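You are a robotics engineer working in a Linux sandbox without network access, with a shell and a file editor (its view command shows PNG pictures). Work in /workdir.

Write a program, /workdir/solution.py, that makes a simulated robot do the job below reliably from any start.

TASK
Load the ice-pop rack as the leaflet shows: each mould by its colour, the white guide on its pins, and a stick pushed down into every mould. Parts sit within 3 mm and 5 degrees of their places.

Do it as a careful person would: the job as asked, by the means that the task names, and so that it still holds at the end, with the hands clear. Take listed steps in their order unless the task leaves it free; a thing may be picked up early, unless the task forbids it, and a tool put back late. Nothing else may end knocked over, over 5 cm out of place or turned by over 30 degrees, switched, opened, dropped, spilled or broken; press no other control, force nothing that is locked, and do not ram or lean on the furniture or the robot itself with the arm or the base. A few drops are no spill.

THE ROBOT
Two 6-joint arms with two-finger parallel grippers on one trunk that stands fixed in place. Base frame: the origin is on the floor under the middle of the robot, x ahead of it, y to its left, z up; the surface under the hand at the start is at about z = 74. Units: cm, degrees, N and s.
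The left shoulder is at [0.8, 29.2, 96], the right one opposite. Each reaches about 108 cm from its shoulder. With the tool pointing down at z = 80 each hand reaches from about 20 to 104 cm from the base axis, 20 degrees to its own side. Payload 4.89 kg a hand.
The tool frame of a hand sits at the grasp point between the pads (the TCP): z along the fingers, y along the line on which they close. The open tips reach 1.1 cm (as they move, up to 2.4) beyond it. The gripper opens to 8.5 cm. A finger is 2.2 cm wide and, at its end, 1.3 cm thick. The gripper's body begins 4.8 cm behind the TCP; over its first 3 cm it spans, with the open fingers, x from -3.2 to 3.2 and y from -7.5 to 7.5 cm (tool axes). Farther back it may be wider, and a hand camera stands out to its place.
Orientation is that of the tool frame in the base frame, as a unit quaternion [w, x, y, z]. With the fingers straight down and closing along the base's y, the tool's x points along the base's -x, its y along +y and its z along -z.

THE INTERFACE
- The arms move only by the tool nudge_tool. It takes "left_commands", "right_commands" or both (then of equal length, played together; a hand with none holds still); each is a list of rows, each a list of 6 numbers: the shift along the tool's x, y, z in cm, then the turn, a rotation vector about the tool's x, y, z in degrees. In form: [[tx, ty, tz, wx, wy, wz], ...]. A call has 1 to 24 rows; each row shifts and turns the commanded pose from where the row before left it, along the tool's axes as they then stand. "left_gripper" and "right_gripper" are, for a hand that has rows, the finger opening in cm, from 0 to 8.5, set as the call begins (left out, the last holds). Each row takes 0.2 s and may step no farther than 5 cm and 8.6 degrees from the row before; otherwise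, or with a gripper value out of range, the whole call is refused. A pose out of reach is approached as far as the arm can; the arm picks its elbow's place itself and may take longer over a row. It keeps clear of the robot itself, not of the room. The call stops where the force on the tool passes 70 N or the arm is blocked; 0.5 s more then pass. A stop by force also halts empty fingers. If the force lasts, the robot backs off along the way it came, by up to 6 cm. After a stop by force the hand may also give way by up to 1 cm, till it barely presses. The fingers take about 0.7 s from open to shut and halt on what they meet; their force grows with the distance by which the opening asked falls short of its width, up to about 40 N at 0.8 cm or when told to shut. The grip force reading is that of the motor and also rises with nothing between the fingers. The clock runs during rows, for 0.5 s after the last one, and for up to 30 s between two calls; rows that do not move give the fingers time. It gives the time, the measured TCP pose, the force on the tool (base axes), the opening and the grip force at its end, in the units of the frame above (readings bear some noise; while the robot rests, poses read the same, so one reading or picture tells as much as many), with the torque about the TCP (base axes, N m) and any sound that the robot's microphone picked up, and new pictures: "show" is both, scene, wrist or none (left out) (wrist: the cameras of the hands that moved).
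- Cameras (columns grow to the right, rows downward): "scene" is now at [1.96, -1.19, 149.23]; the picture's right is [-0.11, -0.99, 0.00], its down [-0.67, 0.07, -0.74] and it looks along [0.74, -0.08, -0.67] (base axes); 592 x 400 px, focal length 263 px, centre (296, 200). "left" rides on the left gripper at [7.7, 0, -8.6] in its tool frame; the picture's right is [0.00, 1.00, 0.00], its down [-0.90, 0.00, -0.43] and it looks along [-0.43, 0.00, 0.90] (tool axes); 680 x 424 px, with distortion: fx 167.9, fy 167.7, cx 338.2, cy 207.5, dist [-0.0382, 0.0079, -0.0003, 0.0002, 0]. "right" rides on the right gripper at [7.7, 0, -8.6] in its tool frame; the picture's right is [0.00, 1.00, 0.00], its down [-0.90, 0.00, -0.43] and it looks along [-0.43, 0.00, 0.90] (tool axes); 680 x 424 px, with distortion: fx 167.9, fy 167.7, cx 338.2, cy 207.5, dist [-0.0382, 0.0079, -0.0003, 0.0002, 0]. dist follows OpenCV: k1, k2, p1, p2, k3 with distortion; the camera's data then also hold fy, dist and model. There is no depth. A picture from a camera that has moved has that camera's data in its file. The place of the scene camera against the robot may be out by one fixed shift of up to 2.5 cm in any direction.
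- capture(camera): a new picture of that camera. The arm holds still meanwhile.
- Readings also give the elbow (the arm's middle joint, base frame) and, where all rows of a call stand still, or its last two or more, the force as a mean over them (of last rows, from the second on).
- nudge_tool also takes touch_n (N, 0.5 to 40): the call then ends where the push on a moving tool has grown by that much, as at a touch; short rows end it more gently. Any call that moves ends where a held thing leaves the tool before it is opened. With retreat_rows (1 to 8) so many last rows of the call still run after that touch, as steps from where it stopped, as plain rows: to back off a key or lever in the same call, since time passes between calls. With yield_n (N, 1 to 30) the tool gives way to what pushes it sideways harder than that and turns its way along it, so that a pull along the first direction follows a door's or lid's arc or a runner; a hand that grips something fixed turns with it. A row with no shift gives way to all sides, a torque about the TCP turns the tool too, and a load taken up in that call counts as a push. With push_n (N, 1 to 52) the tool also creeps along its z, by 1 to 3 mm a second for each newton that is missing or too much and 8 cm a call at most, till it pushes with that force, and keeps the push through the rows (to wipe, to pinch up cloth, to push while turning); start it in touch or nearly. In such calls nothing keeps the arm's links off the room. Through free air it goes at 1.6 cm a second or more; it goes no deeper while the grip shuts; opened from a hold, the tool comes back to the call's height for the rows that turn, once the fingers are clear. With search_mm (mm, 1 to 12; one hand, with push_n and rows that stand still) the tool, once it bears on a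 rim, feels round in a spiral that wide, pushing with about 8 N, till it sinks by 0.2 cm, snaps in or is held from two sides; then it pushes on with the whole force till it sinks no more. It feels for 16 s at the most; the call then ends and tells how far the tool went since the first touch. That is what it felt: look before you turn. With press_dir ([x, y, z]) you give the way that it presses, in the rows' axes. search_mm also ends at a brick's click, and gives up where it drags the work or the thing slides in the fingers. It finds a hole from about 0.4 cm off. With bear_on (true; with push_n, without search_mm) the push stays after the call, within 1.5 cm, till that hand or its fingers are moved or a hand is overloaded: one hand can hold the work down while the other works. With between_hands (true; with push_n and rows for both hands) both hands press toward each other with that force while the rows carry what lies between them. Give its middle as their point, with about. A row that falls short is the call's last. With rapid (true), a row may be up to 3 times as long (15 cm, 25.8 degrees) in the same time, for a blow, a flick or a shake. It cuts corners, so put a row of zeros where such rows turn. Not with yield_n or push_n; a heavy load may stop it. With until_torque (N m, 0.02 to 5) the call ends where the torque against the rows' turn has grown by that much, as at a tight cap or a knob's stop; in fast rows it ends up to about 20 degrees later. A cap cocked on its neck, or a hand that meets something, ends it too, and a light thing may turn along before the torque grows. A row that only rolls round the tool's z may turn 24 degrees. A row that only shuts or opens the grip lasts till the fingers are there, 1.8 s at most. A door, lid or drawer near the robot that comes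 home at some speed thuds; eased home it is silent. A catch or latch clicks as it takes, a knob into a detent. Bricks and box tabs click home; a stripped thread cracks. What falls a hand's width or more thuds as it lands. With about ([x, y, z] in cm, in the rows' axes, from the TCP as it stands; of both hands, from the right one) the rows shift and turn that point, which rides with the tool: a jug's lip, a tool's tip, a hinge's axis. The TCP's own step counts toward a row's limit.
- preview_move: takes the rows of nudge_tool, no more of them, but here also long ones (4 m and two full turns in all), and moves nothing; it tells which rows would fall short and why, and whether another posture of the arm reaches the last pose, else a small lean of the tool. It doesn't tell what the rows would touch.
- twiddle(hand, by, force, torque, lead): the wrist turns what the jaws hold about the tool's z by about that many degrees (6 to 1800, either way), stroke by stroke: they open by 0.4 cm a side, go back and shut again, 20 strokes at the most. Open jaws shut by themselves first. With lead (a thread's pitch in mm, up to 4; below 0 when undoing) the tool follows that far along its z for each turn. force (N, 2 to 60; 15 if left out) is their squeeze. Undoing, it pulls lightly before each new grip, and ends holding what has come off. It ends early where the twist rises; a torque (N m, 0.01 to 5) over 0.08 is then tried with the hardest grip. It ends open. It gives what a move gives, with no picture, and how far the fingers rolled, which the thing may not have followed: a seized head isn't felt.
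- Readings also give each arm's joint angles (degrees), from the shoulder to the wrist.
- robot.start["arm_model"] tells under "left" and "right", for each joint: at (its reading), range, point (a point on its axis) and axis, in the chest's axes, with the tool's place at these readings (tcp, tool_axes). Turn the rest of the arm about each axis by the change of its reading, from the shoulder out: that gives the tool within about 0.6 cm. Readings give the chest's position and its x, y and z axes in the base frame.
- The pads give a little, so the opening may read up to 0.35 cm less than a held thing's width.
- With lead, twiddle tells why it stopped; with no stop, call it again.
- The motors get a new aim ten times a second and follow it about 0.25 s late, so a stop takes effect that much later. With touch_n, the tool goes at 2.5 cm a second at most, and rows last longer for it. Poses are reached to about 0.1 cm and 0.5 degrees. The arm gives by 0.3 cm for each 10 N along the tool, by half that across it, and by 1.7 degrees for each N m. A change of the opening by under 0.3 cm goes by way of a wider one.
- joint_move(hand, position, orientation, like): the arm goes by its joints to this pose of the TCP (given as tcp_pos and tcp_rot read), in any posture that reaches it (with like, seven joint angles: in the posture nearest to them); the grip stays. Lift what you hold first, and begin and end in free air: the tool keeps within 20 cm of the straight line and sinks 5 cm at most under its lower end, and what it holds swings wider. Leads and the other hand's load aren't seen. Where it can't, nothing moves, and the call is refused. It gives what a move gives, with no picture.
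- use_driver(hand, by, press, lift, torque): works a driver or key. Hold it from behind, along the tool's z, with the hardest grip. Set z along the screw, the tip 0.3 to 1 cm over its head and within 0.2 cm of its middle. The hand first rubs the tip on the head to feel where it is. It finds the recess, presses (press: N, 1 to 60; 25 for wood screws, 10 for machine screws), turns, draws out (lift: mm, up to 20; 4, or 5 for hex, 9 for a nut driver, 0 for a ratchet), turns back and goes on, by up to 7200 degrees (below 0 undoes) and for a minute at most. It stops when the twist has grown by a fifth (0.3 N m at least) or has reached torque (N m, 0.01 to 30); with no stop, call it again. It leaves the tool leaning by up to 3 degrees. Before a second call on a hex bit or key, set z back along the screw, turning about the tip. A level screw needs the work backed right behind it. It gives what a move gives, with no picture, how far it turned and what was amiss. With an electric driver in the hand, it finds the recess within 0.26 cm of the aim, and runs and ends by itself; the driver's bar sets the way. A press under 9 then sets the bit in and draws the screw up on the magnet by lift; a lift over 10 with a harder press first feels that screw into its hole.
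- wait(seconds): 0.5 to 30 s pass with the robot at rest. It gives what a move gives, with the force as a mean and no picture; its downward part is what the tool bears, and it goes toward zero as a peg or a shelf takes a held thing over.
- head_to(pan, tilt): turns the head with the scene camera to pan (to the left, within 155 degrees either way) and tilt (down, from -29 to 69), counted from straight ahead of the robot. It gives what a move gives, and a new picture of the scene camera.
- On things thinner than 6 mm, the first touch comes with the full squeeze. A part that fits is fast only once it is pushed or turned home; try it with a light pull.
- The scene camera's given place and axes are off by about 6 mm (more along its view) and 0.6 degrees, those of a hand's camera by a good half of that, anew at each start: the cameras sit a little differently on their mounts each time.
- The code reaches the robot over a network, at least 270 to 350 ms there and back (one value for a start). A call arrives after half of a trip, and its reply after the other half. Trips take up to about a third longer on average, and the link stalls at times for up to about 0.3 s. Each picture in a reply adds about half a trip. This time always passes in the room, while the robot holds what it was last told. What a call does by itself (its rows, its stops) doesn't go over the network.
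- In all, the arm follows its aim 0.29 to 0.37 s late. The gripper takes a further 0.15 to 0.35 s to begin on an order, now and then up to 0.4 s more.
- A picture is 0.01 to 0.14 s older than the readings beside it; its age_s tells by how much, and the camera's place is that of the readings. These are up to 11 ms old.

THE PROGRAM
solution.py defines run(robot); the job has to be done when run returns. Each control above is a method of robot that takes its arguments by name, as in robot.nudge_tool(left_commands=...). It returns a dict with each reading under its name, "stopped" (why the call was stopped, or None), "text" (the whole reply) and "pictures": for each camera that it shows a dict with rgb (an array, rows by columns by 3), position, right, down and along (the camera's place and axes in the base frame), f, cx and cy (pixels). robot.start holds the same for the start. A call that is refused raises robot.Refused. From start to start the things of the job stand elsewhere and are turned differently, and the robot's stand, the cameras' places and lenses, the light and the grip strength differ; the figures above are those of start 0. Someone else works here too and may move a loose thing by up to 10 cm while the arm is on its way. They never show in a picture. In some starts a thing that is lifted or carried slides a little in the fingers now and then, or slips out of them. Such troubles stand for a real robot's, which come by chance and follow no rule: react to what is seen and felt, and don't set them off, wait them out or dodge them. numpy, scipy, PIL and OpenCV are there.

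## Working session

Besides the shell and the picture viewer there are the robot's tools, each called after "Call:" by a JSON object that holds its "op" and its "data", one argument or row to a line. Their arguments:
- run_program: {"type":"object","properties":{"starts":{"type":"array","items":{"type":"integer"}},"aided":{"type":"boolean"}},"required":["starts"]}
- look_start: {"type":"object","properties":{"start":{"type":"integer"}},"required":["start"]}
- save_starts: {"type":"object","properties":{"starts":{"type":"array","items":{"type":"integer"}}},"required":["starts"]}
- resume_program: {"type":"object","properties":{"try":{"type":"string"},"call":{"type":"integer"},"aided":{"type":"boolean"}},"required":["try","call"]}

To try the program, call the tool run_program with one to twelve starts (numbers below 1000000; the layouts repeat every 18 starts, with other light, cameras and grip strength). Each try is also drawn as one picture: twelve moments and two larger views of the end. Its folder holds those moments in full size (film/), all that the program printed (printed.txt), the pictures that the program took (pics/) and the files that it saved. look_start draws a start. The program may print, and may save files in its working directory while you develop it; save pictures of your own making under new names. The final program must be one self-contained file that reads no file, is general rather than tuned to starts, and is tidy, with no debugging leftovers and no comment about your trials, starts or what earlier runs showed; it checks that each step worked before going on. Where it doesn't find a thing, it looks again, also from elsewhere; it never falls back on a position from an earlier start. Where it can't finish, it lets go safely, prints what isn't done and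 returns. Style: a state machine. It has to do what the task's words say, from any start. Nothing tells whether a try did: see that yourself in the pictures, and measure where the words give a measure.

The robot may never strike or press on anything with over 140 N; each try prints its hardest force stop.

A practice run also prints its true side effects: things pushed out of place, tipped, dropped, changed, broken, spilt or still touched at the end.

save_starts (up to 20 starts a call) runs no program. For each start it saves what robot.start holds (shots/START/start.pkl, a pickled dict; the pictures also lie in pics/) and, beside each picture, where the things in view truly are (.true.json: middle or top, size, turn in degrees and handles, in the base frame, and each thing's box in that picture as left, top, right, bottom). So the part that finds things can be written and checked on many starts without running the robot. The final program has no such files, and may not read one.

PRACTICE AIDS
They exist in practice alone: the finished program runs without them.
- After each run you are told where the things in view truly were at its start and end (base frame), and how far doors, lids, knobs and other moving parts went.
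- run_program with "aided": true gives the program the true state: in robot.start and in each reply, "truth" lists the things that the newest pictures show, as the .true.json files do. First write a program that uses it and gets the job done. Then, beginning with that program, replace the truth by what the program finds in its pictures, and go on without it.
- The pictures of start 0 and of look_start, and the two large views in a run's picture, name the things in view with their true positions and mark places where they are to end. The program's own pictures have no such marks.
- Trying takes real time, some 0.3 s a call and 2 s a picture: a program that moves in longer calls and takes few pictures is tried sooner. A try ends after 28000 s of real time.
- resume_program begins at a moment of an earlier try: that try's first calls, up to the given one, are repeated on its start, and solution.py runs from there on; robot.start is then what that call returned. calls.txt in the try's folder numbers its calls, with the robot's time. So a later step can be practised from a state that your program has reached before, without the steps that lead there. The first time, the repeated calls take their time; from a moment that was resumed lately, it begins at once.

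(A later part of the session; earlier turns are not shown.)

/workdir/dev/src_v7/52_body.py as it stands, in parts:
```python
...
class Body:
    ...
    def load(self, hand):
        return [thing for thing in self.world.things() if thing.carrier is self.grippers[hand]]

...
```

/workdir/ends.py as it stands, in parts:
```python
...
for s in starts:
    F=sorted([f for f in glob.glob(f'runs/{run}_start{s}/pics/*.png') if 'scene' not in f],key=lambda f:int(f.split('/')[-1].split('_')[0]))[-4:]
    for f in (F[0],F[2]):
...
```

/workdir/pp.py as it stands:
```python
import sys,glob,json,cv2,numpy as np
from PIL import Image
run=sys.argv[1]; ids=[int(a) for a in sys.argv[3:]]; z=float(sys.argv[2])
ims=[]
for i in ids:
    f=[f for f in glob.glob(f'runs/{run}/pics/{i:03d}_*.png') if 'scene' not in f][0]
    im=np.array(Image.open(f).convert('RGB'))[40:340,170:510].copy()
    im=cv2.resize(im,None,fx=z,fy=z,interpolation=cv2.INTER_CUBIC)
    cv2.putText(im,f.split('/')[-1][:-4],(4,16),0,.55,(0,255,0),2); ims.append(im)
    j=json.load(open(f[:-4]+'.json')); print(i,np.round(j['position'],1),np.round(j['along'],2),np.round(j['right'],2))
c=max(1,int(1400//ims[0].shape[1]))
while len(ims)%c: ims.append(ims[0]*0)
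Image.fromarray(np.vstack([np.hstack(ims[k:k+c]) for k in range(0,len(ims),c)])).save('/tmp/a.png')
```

View /tmp/b.png

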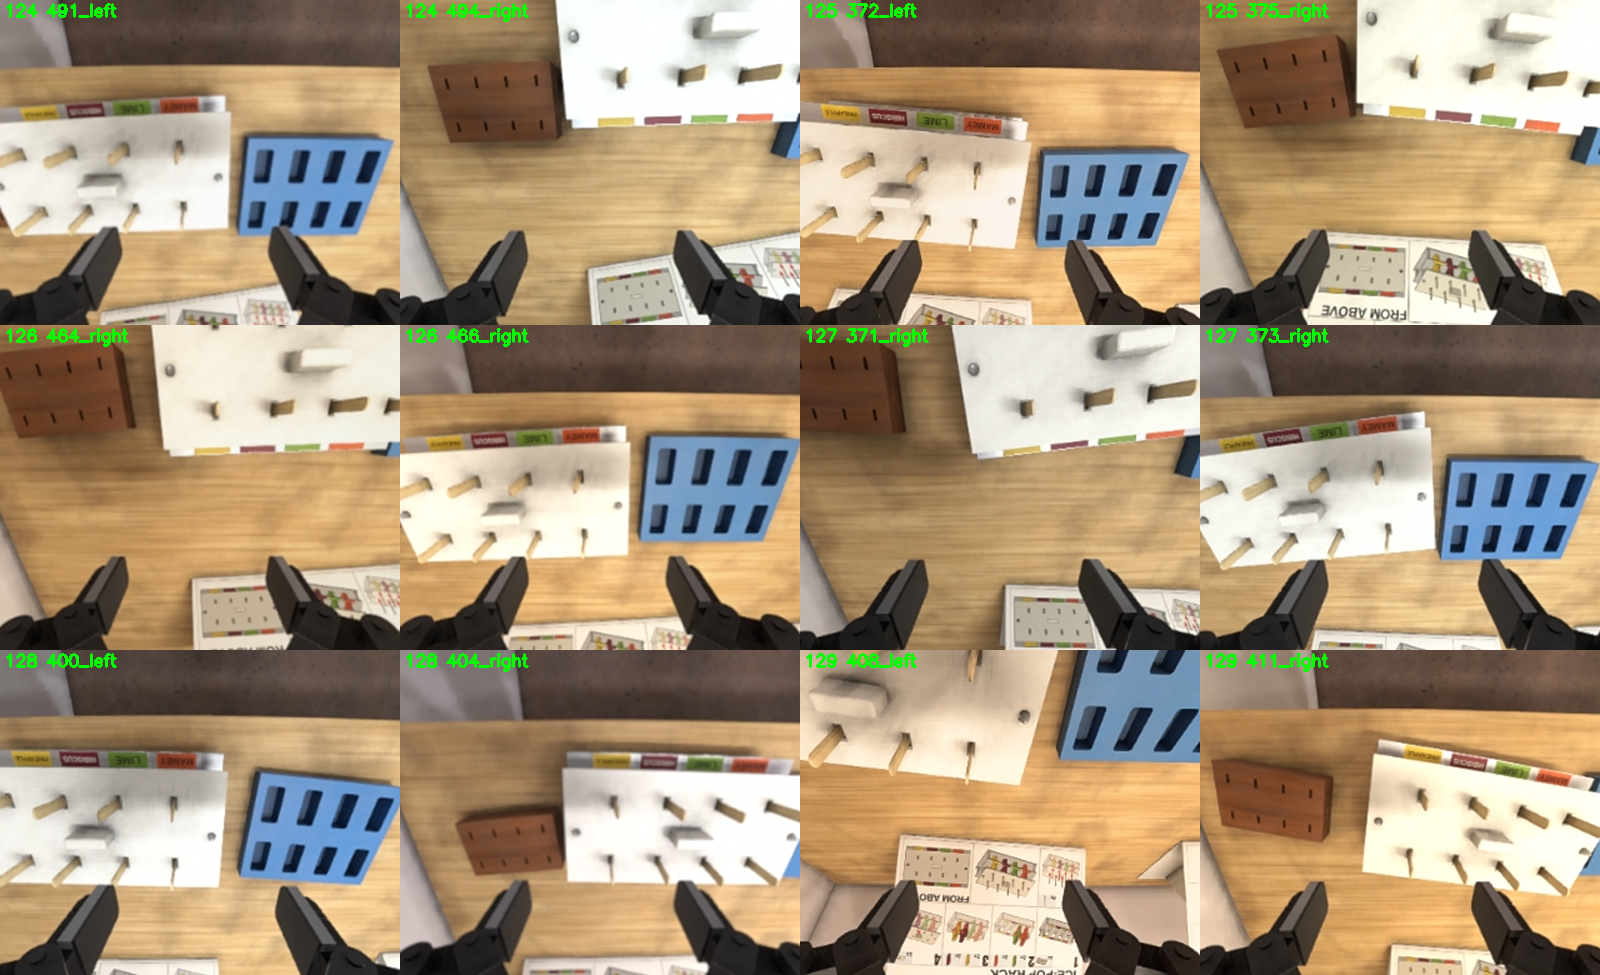

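View /tmp/a.png

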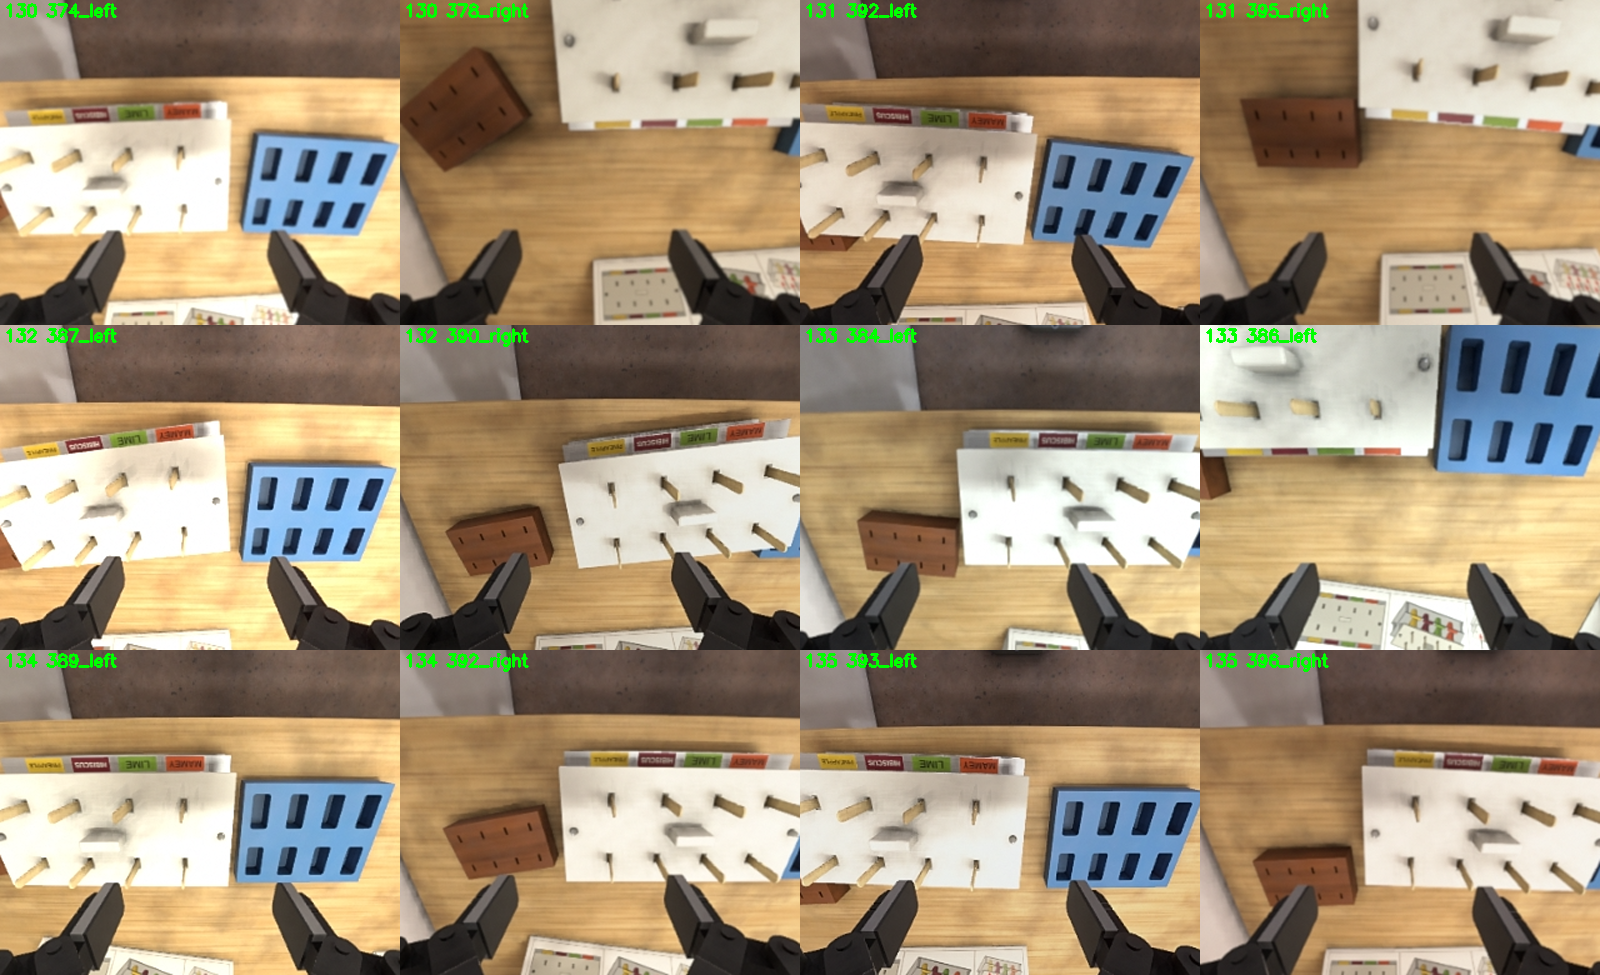

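```bash
cd /workdir; cat plain.py; sed -n 150,175p runs/028_start126/calls.txt | cut -c1-200; cat runs/028_start126/pics/466_right.json; grep -n -E "^(SIZE|PLACES|COLUMNS|ROWS|STICK_SEAT|HANDLE|GUIDE_SEAT|MOULD_SEAT)" -A1 src/*.py | cut -c1-200
```

```text
# offline access to runs of the plain build (pictures + json only)
exec(open('/workdir/rl.py').read())
class Plain:
    def __init__(s,run):
        s.path='runs/'+run; s.start=pickle.load(open(f"shots/{run.split('start')[1]}/start.pkl",'rb'))
        s.F={int(f.split('/')[-1][:3]):f for f in sorted(glob.glob(s.path+'/pics/*.png')) if 'scene' not in f and '/000_' not in f}
        s.cams={h:Camera(s.start['pictures'][h]) for h in HANDS}; s.arms={h:Arm(h,s.start) for h in HANDS}
        s.mount={h:tool_of(s.start,h).inverse()@View(s.start['pictures'][h],s.cams[h],tool_of(s.start,h),8.5).nominal for h in HANDS}
    def view(s,i,opening=8.5):
        f=s.F[i]; h='left' if 'left' in f else 'right'; p=json.load(open(f[:-4]+'.json')); p['rgb']=np.array(Image.open(f).convert('RGB'))
        eye=Pose(p['position'],Rotation.from_matrix(np.array([p['right'],p['down'],p['along']]).T).as_matrix())
        return View(p,s.cams[h],eye@s.mount[h].inverse(),opening)
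    def survey(s,last):
        vs=[s.view(i) for i in s.F if i<=last]; w=World(); w.find_missing(vs[:4]); w.calibrate(vs,list(s.cams.values())); w.find_missing(vs)
        w.read_colours(vs); w.table=Table(vs,w.things()); return w
def load_all(w,guide=True):
    for m in w.moulds: m.put(w.seats(m,w.rack)[0].pose,w.rack)
    if guide: w.guide.put(w.seats(w.guide,w.rack)[0].pose,w.rack)
150 507.7 s nudge_tool
151 510.1 s nudge_tool
152 512.6 s nudge_tool
153 516.2 s nudge_tool
154 519.3 s nudge_tool
155 520.8 s nudge_tool
156 524.7 s nudge_tool
157 526.6 s nudge_tool
158 532.3 s nudge_tool
159 534.3 s nudge_tool
160 536.0 s nudge_tool
161 537.8 s nudge_tool
162 540.3 s nudge_tool
163 543.3 s nudge_tool
164 548.1 s nudge_tool
165 552.4 s nudge_tool
166 553.8 s nudge_tool
167 556.9 s nudge_tool
168 558.5 s nudge_tool
169 561.2 s nudge_tool
170 563.7 s nudge_tool
171 567.3 s nudge_tool
172 569.9 s nudge_tool
173 571.3 s nudge_tool
174 575.1 s nudge_tool
175 577.0 s nudge_tool
{"position": [68.41, -11.51, 105.93], "right": [-0.0017, 1.0, -0.0019], "down": [0.9017, 0.0024, 0.4324], "along": [0.4324, -0.001, -0.9017], "f": 167.9, "cx": 338.2, "cy": 207.5, "fy": 167.7, "dist": [-0.0382, 0.0079, -0.0003, 0.0002, 0], "model": "radial", "age_s": 0.035}src/10_geometry.py:21:SIZE = {
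src/10_geometry.py-22-    "rack": (27.0, 16.0, 6.0),
--
src/10_geometry.py:29:HANDLE = (4.0, 1.2, 2.8)
src/10_geometry.py-30-MOULD_FOOT, RIM_FOOT = np.array([4.12, 1.7]), 9.1
src/10_geometry.py:31:COLUMNS, ROWS = (-8.25, -2.75, 2.75, 8.25), (-3.4, 3.4)
src/10_geometry.py:32:PLACES = tuple(itertools.product(COLUMNS, ROWS))
src/10_geometry.py-33-PIN_X, PIN_TOP, LABEL_Y = 12.2, 11.8, 7.1
src/10_geometry.py:34:MOULD_SEAT, GUIDE_SEAT, STICK_SEAT = 0.7, 10.2, 4.0
src/10_geometry.py-35-TRAY_FLOOR = 0.5
--
src/50_rig.py:4:ROWS_PER_CALL = 24
src/50_rig.py-5-
```

```bash
cd /workdir; export OMP_NUM_THREADS=1; cat > verify.py <<'PY'
# verify.py RUN start:x,y,yaw ... -> /tmp/a.png (rack just before the guide goes on), /tmp/b.png (ideal stick tops on last pictures)
import sys,glob,json,cv2,numpy as np
from PIL import Image
run=sys.argv[1]
def files(s): return sorted([f for f in glob.glob(f'runs/{run}_start{s}/pics/*.png') if 'scene' not in f],key=lambda f:int(f.split('/')[-1].split('_')[0]))
def proj(f,P):
    j=json.load(open(f[:-4]+'.json')); R=np.array([j['right'],j['down'],j['along']]); L=(P-np.array(j['position']))@R.T
    if (L[:,2]<3).any(): return None
    K=np.array([[j['f'],0,j['cx']],[0,j['fy'],j['cy']],[0,0,1.]])
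    return cv2.projectPoints(L,np.zeros(3),np.zeros(3),K,np.array(j['dist'],float))[0][:,0]
def cut(im,px,m,W,H,marks=()):
    c=(px.min(0)+px.max(0))/2; z=min(W/(np.ptp(px[:,0])+m),H/(np.ptp(px[:,1])+m))
    M=np.array([[z,0,W/2-z*c[0]],[0,z,H/2-z*c[1]]]); o=cv2.warpAffine(im,M,(W,H),flags=cv2.INTER_CUBIC)
    for p in marks: cv2.circle(o,tuple(np.int32((M@np.r_[p,1])*16)),40,(255,0,0),-1,cv2.LINE_AA,4)
    return o
A,B=[],[]
for a in sys.argv[2:]:
    s,r=a.split(':'); x,y,yaw=map(float,r.split(',')); t=np.radians(yaw); Rz=np.array([[np.cos(t),-np.sin(t)],[np.sin(t),np.cos(t)]])
    xy=np.array([[c,r] for c in (-8.25,-2.75,2.75,8.25) for r in (-3.4,3.4)])@Rz.T+[x,y]
    at=lambda z:np.c_[xy,np.full(8,z)]
    best=None; F=files(s)
    for f in F:
        px=proj(f,at(84.1))
        if px is None or (px<5).any() or (px[:,0]>675).any() or (px[:,1]>419).any(): continue
        im=np.array(Image.open(f).convert('RGB')); c=im[np.int32(px[:,1]),np.int32(px[:,0])].astype(float)
        sat=(c.max(1)-c.min(1))/(c.max(1)+1); n=((sat>.45)&(c.max(1)>60)).sum()
        if best is None or n>=best[0]: best=(n,f,im,px)
    n,f,im,px=best; o=cut(im,px,60,400,260); cv2.putText(o,f"{s} {f.split('/')[-1][:-4]} n={n}",(4,16),0,.55,(0,255,0),2); A.append(o)
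    if s in ('126','127') or len(sys.argv)<5:
        for f in F[-4:]:
            px=proj(f,at(89.4)); im=np.array(Image.open(f).convert('RGB'))
            o=cut(im,px,40,780,330,px); cv2.putText(o,f"{s} {f.split('/')[-1][:-4]}",(4,16),0,.55,(0,255,0),2); B.append(o)
for ims,c,name in ((A,4,'a'),(B,2,'b')):
    if not ims: continue
    while len(ims)%c: ims.append(ims[0]*0)
    Image.fromarray(np.vstack([np.hstack(ims[k:k+c]) for k in range(0,len(ims),c)])).save(f'/tmp/{name}.png')
PY
python3 verify.py 028 124:76.5,-12.2,-88 125:77.3,-12.6,-95 126:76.9,-21.4,-88 127:75.8,-21.6,-84 128:76.4,-18.7,-91 129:82.9,-12.9,-98 130:75.5,-13.2,-89 131:70.8,-12,-94 132:71.1,-17.5,-83 133:64.7,-12.5,-90 134:71.7,-20.8,-90 135:65.6,-18.6,-92
```

```text
(no output)
```

View /tmp/a.png

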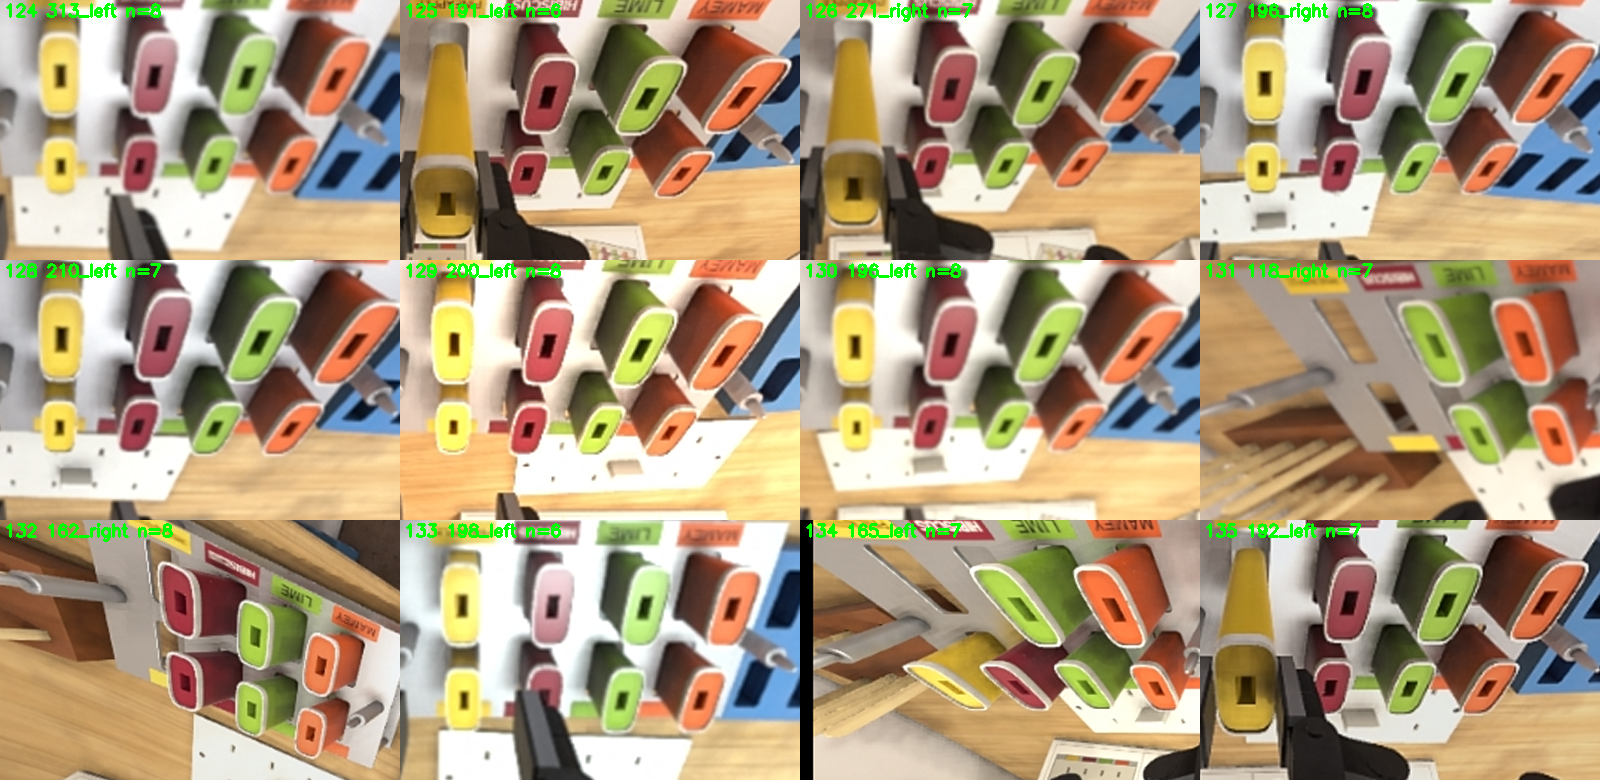

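View /tmp/b.png

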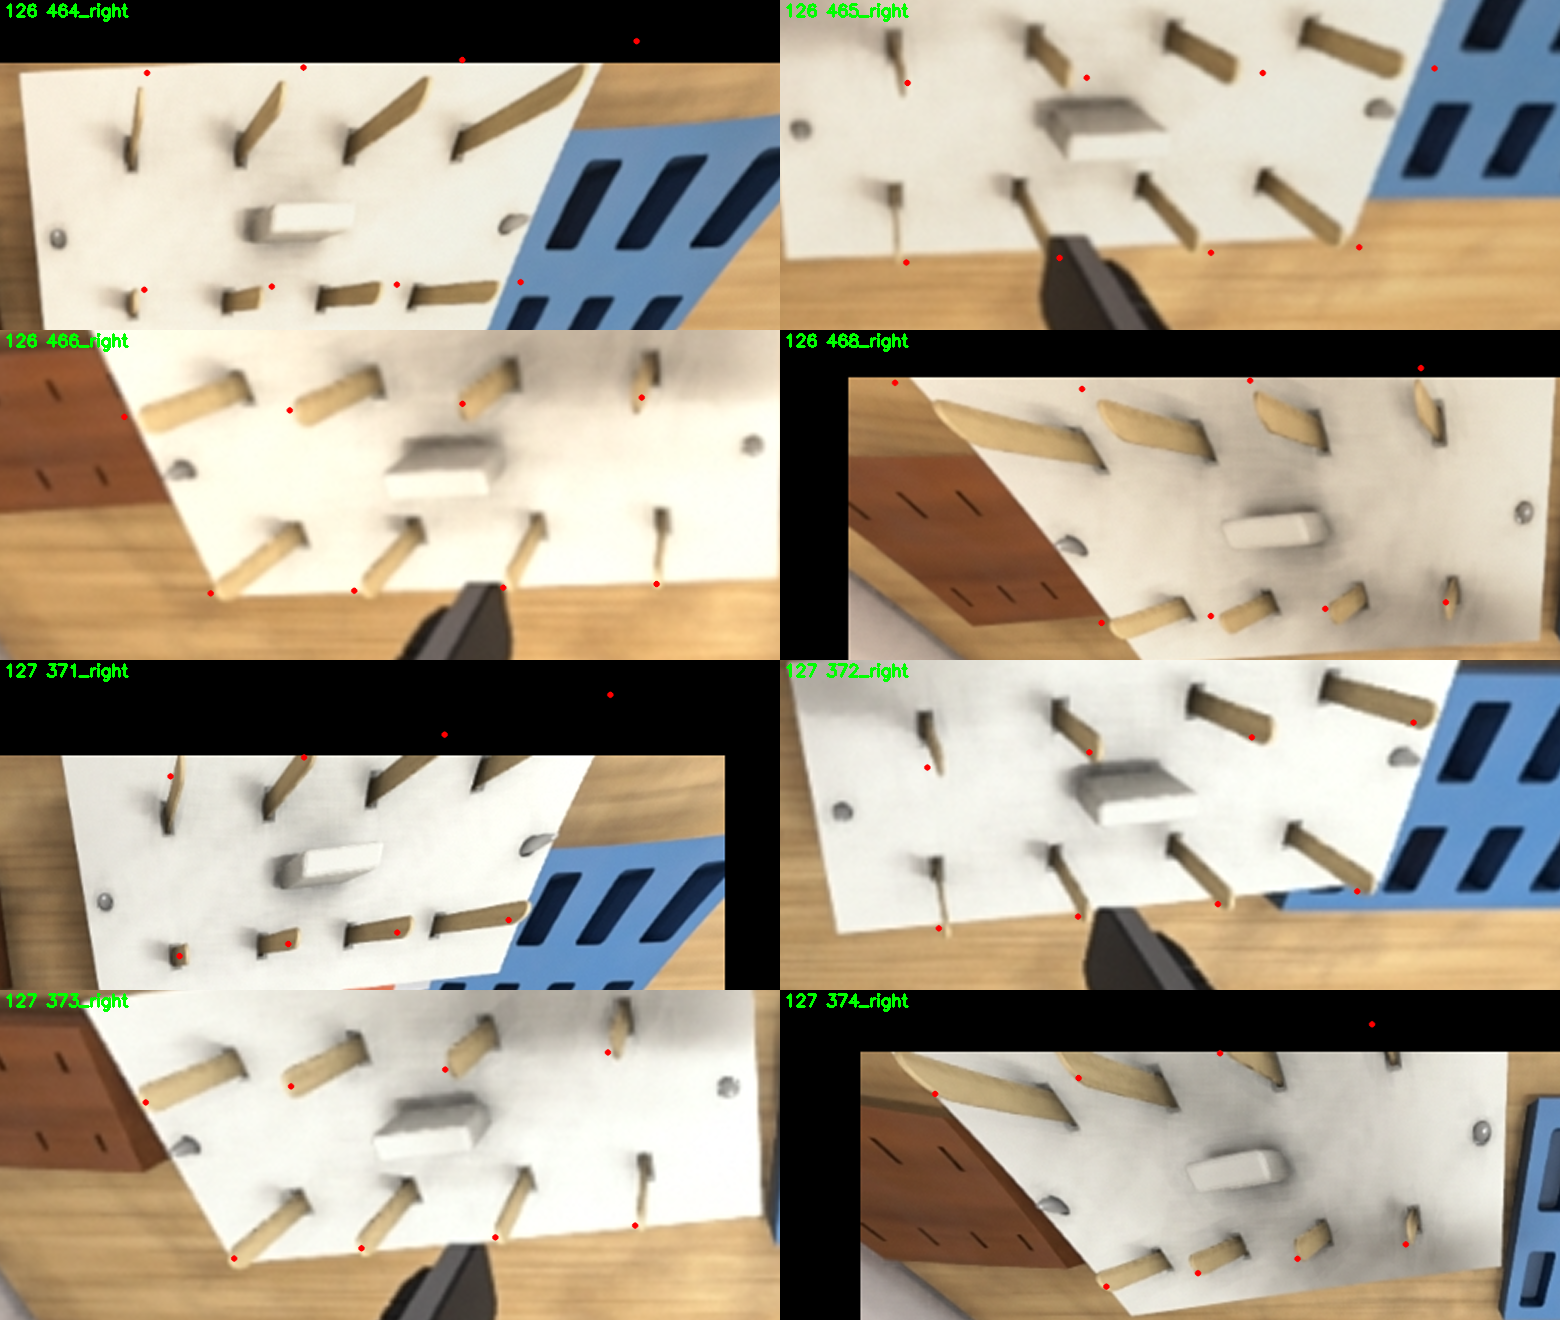

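```bash
cd /workdir; ls runs/028_start131/pics | grep png | awk -F_ '$1>=185 && $1<=215' | tr '\n' ' '; python3 pp.py 028_start131 1.0 $(ls runs/028_start131/pics | grep png | awk -F_ '$1>=188 && $1<=208 {print $1+0}') >/dev/null; cat src/10_geometry.py src/20_arm.py
```

```text
186_left.png 190_left.png 193_left.png 200_left.png 203_right.png 204_right.png 207_right.png 211_right.png 213_right.png """Load the ice-pop rack: moulds by colour, the guide on its pins, a stick in every mould.

Lengths are in cm and angles in degrees. A thing's own frame stands in the middle of its
foot, with z up and x along its longer side.
"""
import collections
import functools
import itertools
import math
from dataclasses import dataclass, field, replace
from enum import Enum

import cv2
import numpy as np
from scipy import fft, ndimage
from scipy.spatial.transform import Rotation

# ---------------------------------------------------------------------------- the parts

TABLE_Z = 74.0
SIZE = {
    "rack": (27.0, 16.0, 6.0),
    "mould": (5.2, 2.4, 9.5),
    "guide": (26.8, 13.2, 0.6),
    "stick": (1.0, 0.2, 11.4),
    "holder": (14.4, 9.0, 4.0),
    "tray": (20.4, 15.8, 3.2),
}
HANDLE = (4.0, 1.2, 2.8)
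MOULD_FOOT, RIM_FOOT = np.array([4.12, 1.7]), 9.1
COLUMNS, ROWS = (-8.25, -2.75, 2.75, 8.25), (-3.4, 3.4)
PLACES = tuple(itertools.product(COLUMNS, ROWS))
PIN_X, PIN_TOP, LABEL_Y = 12.2, 11.8, 7.1
MOULD_SEAT, GUIDE_SEAT, STICK_SEAT = 0.7, 10.2, 4.0
TRAY_FLOOR = 0.5
HOLDER_PLACES, HOLDER_FLOOR = tuple(itertools.product((-5.4, -1.8, 1.8, 5.4), (-2.5, 2.5))), 0.7
FLAVOURS_BY_HUE = ("hibiscus", "mamey", "pineapple", "lime")
LEAFLET_STEPS = (("lime", "mamey"), ("pineapple", "hibiscus"))
ASKEW, STANDING = 20.0, 45.0      # a thing that leans farther is astray, and lies

UP = np.array([0.0, 0.0, 1.0])
FAR = 1000.0
HANDS = ("left", "right")


# ----------------------------------------------------------------------------- geometry

def unit(v):
    return v / np.maximum(np.linalg.norm(v, axis=-1, keepdims=True), 1e-9)


def wrap(angle, period=360.0):
    return (angle + period / 2) % period - period / 2


def turn(rotvec):
    return cv2.Rodrigues(np.radians(np.asarray(rotvec, float)))[0]


def turn_z(angle):
    return turn([0, 0, angle])


def rotvec_of(matrix):
    return Rotation.from_matrix(matrix).as_rotvec(degrees=True)


class Pose:
    """A rigid placement: position p and axes R."""

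    def __init__(self, p=(0, 0, 0), R=None):
        self.p = np.array(p, float)
        self.R = np.eye(3) if R is None else R

    def __matmul__(self, other):
        return Pose(self.p + self.R @ other.p, self.R @ other.R)

    def __call__(self, points):
        return np.asarray(points, float) @ self.R.T + self.p

    def inverse(self):
        return Pose(-self.R.T @ self.p, self.R.T)

    def shifted(self, by):
        return Pose(self.p + by, self.R)

    def raised(self, by):
        return self.shifted(by * UP)

    def varied(self, x, pivot=(0, 0, 0)):
        """Shifted by x[:3] and turned by x[3:] about pivot, all in the pose's own axes."""
        R = turn(x[3:6])
        return self @ Pose(x[:3] + pivot - R @ pivot, R)

    @property
    def yaw(self):
        return math.degrees(math.atan2(-self.R[0, 1], self.R[1, 1]))

    @property
    def lean(self):
        return math.degrees(math.acos(min(1.0, max(-1.0, self.R[2, 2]))))


def upright(x, y, z, yaw):
    return Pose((x, y, z), turn_z(yaw))


def both_ways(pose):
    return [pose, pose @ upright(0, 0, 0, 180)]


def tool_axes(yaw, tilt):
    """Fingers down, then swung by tilt toward the heading yaw; the camera trails behind."""
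    return turn_z(yaw) @ turn([0, -tilt, 0]) @ np.diag([-1.0, 1.0, -1.0])


@dataclass
class Box:
    pose: Pose
    half: np.ndarray

    def lattice(self, count):
        return self.pose(np.array(list(itertools.product(np.linspace(-1, 1, count), repeat=3))) * self.half)

    def balls(self, smallest=0.5):
        """Rows of x, y, z and radius: balls that fill the box."""
        radius = self.half.min()
        spans = [np.linspace(radius - h, h - radius, 1 + math.ceil(1.6 * (h - radius) / max(radius, smallest)))
                 for h in self.half]
        centres = self.pose(list(itertools.product(*spans)))
        return np.c_[centres, np.full(len(centres), radius)]


def block(pose, size, at=(0, 0, 0)):
    """A box of that size whose foot stands at a point of the pose's frame."""
    half = np.array(size) / 2
    return Box(pose @ Pose(at + half * UP), half)


class Boxes:
    """Many boxes, for tests against many points at once."""

    def __init__(self, boxes):
        self.axes = np.array([b.pose.R for b in boxes]).reshape(-1, 3, 3)
        self.centres = np.array([b.pose.p for b in boxes]).reshape(-1, 1, 3)
        self.halves = np.array([b.half for b in boxes]).reshape(-1, 1, 3)

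    def distances(self, points):
        """From each box to each point; below nought inside."""
        over = np.abs((points - self.centres) @ self.axes) - self.halves
        return np.sqrt((np.maximum(over, 0) ** 2).sum(2)) + np.minimum(over.max(2), 0)

    def distance(self, points):
        return self.distances(points).min(0, initial=np.inf)

    def gaps(self, balls, shifts):
        """For each box: how near the balls come to it while they take the shifts."""
        centres = (balls[:, :3] + shifts[:, None]).reshape(-1, 3)
        return (self.distances(centres) - np.tile(balls[:, 3], len(shifts))).min(1)

    def ranges(self, eye, rays):
        """How far the rays go from the eye till they meet a box."""
        start, way = (eye - self.centres) @ self.axes, rays @ self.axes
        way = np.where(np.abs(way) < 1e-9, 1e-9, way)
        middle, half = -start / way, self.halves / np.abs(way)
        enter, leave = (middle - half).max(2), (middle + half).min(2)
        return np.where((enter < leave) & (leave > 0), enter, FAR).min(0, initial=FAR)

    def hide(self, eye, points):
        """Which points are hidden from the eye by one of the boxes."""
        return self.ranges(eye, unit(points - eye)) < np.linalg.norm(points - eye, axis=1) - 0.35


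@dataclass(eq=False)
class Thing:
    """A part: local is its pose in its carrier, or in the room; None while that isn't known."""
    kind: str
    local: Pose = None
    carrier: object = None
    flavour: str = ""

    @property
    def name(self):
        return f"{self.flavour} {self.kind}".strip()

    @property
    def pose(self):
        return self.carrier.pose @ self.local if self.carrier and self.root.local else self.root.local

    @property
    def root(self):
        return self.carrier.root if self.carrier else self

    def put(self, pose, carrier=None):
        self.local, self.carrier = carrier.pose.inverse() @ pose if carrier else pose, carrier

    def boxes(self, pose=None):
        pose = pose or self.pose
        boxes = [block(pose, SIZE[self.kind])]
        if self.kind == "guide":
            boxes.append(block(pose, HANDLE, (0, 0, SIZE["guide"][2])))
        if self.kind == "rack":
            for x in (-PIN_X, PIN_X):
                boxes.append(block(pose, (1.4, 1.4, GUIDE_SEAT), (x, 0, 0)))
                boxes.append(block(pose, (0.7, 0.7, PIN_TOP), (x, 0, 0)))
        return boxes


# ------------------------------------------------------------------------ hands and arms

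CAMERA_AT = np.array([7.7, 0.0, -8.6])
FULL_OPENING, FINGER_WIDTH = 8.5, 2.2


def finger_reach(opening):
    """How far the tips stand beyond the tool's origin; they swing on links 5.7 cm long."""
    return min(2.4, math.sqrt(5.7 ** 2 - (opening / 2 - 0.5) ** 2) - 3.2)


def hand_boxes(opening, palm=4.8):
    """The gripper's fingers, links and body in the tool frame."""
    inner, tip = opening / 2, finger_reach(opening)
    knuckle_y, knuckle_z = min(2.95 + 1.22 * inner, 7.0), -0.1 - 0.49 * inner

    def bar(a, b, width, thickness):
        a, b = np.r_[0, a], np.r_[0, b]
        along = unit(b - a)
        axes = np.array([[1, 0, 0], np.cross(along, [1, 0, 0]), along]).T
        return Box(Pose((a + b) / 2, axes), np.array([width, thickness, np.linalg.norm(b - a)]) / 2)

    boxes = [bar((0, -palm), (0, -14), 6.4, 7.5)]
    for s in (-1, 1):
        boxes += [
            bar((s * (inner + 0.67), tip), (s * (inner + 0.67), tip - 4.0), 2.2, 1.34),
            bar((s * (inner + 0.4), tip - 4.5), (s * knuckle_y, knuckle_z - 2.0), 2.2, 1.5),
            bar((s * knuckle_y, knuckle_z), (s * knuckle_y, knuckle_z - 3.3), 1.8, 1.7),
            bar((s * (inner + 0.75), tip - 3.9), (s * 1.3, -7.7), 3.9, 1.3),
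            bar((s * (4.6 + 0.5 * inner), tip - 4.4), (s * (5.7 + 0.2 * inner), -8.5), 2.8, 1.8),
        ]
    return boxes


@functools.cache
def hand_balls(opening):
    """Balls that cover the gripper, its camera and its collar, in the tool frame."""
    tip = finger_reach(opening)
    corners = [(x, s * (opening / 2 + y), tip, 0) for x in (-1.1, 1.1) for y in (0, 1.3) for s in (-1, 1)]
    camera = [(8.1, 0, -9.6, 2.8), (5.5, 0, -12.0, 2.5)]
    collar = [(*turn_z(angle)[:2, 0] * 4.3, z, 1.2) for angle in range(0, 360, 20) for z in (-9.2, -11.2, -13.2)]
    return np.vstack([b.balls() for b in hand_boxes(opening)] + [corners, camera, collar])


class Arm:
    """Closed-form kinematics of one arm, with the elbow up and the wrist outward."""

    def __init__(self, hand, start):
        model = start["arm_model"][hand]
        point, axis = np.array(model["point"]), unit(np.array(model["axis"], float))
        wrist = point[5] + axis[5] * ((point[6] - point[5]) @ axis[5])
        self.mirror = np.array([1.0, -1.0 if hand == "left" else 1.0, 1.0])
        self.base = point[0] + np.array(start["chest position"])
        self.upper = np.linalg.norm(np.cross(point[3] - point[1], axis[1]))
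        self.fore = np.linalg.norm(np.cross(point[4] - point[3], axis[1]))
        self.offset = abs((wrist - point[0]) @ axis[1])
        self.knuckle = abs((wrist - point[4]) @ axis[5])
        self.tool = abs((np.array(model["tcp"]) - wrist) @ axis[6])
        self.ranges = np.array(model["range"])[[0, 1, 3, 4, 5, 6]]

    def solve(self, pose, least_bend=13.0):
        """The joint angles and balls that cover the links, or None where out of reach."""
        x, z = pose.R[:, 0] * self.mirror, pose.R[:, 2] * self.mirror
        wrist = (pose.p - self.base) * self.mirror - self.tool * z
        radius = math.hypot(wrist[0], wrist[1])
        if radius < self.offset + 5:
            return None
        swing = math.atan2(wrist[1], wrist[0]) - math.asin(self.offset / radius)
        c, s = math.cos(swing), math.sin(swing)
        out, side = np.array([c, s, 0]), np.array([-s, c, 0])
        forward, rise = -z[2], z @ out
        link = (forward * out + rise * UP) / max(math.hypot(forward, rise), 1e-6)
        end = wrist - self.knuckle * link - self.offset * side
        r, h = end @ out, end[2]
        cosine = (r * r + h * h - self.upper ** 2 - self.fore ** 2) / (2 * self.upper * self.fore)
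        if not -1 < cosine < math.cos(math.radians(least_bend)):
            return None
        bend = math.acos(cosine)
        lift = math.atan2(r, h) - math.atan2(self.fore * math.sin(bend), self.upper + self.fore * cosine)
        pitch = lift + bend + math.atan2(rise, forward)
        roll = math.atan2(-np.linalg.det([link, x, z]), -link @ x)
        angles = np.degrees([swing, lift, bend, pitch, math.acos(np.clip(z @ side, -1, 1)), roll])
        if (angles < self.ranges[:, 0] + 3).any() or (angles > self.ranges[:, 1] - 3).any():
            return None
        elbow = self.upper * (math.sin(lift) * out + math.cos(lift) * UP)
        joint = end + self.offset * side
        centres = np.array([wrist + 8 * z, wrist + 4 * z, wrist, wrist - 2 * z, wrist - 5 * link,
                            joint, joint - 2 * link, end + 9 * side, end - 1.3 * side, end + 4.5 * side, end]
                           + [end + (elbow - end) * k / 8 for k in range(1, 9)])
        radii = np.r_[np.full(9, 4.4), 5.3, 5.3, np.linspace(4.4, 6.3, 8)]
        return angles, np.c_[centres * self.mirror + self.base, radii]
```

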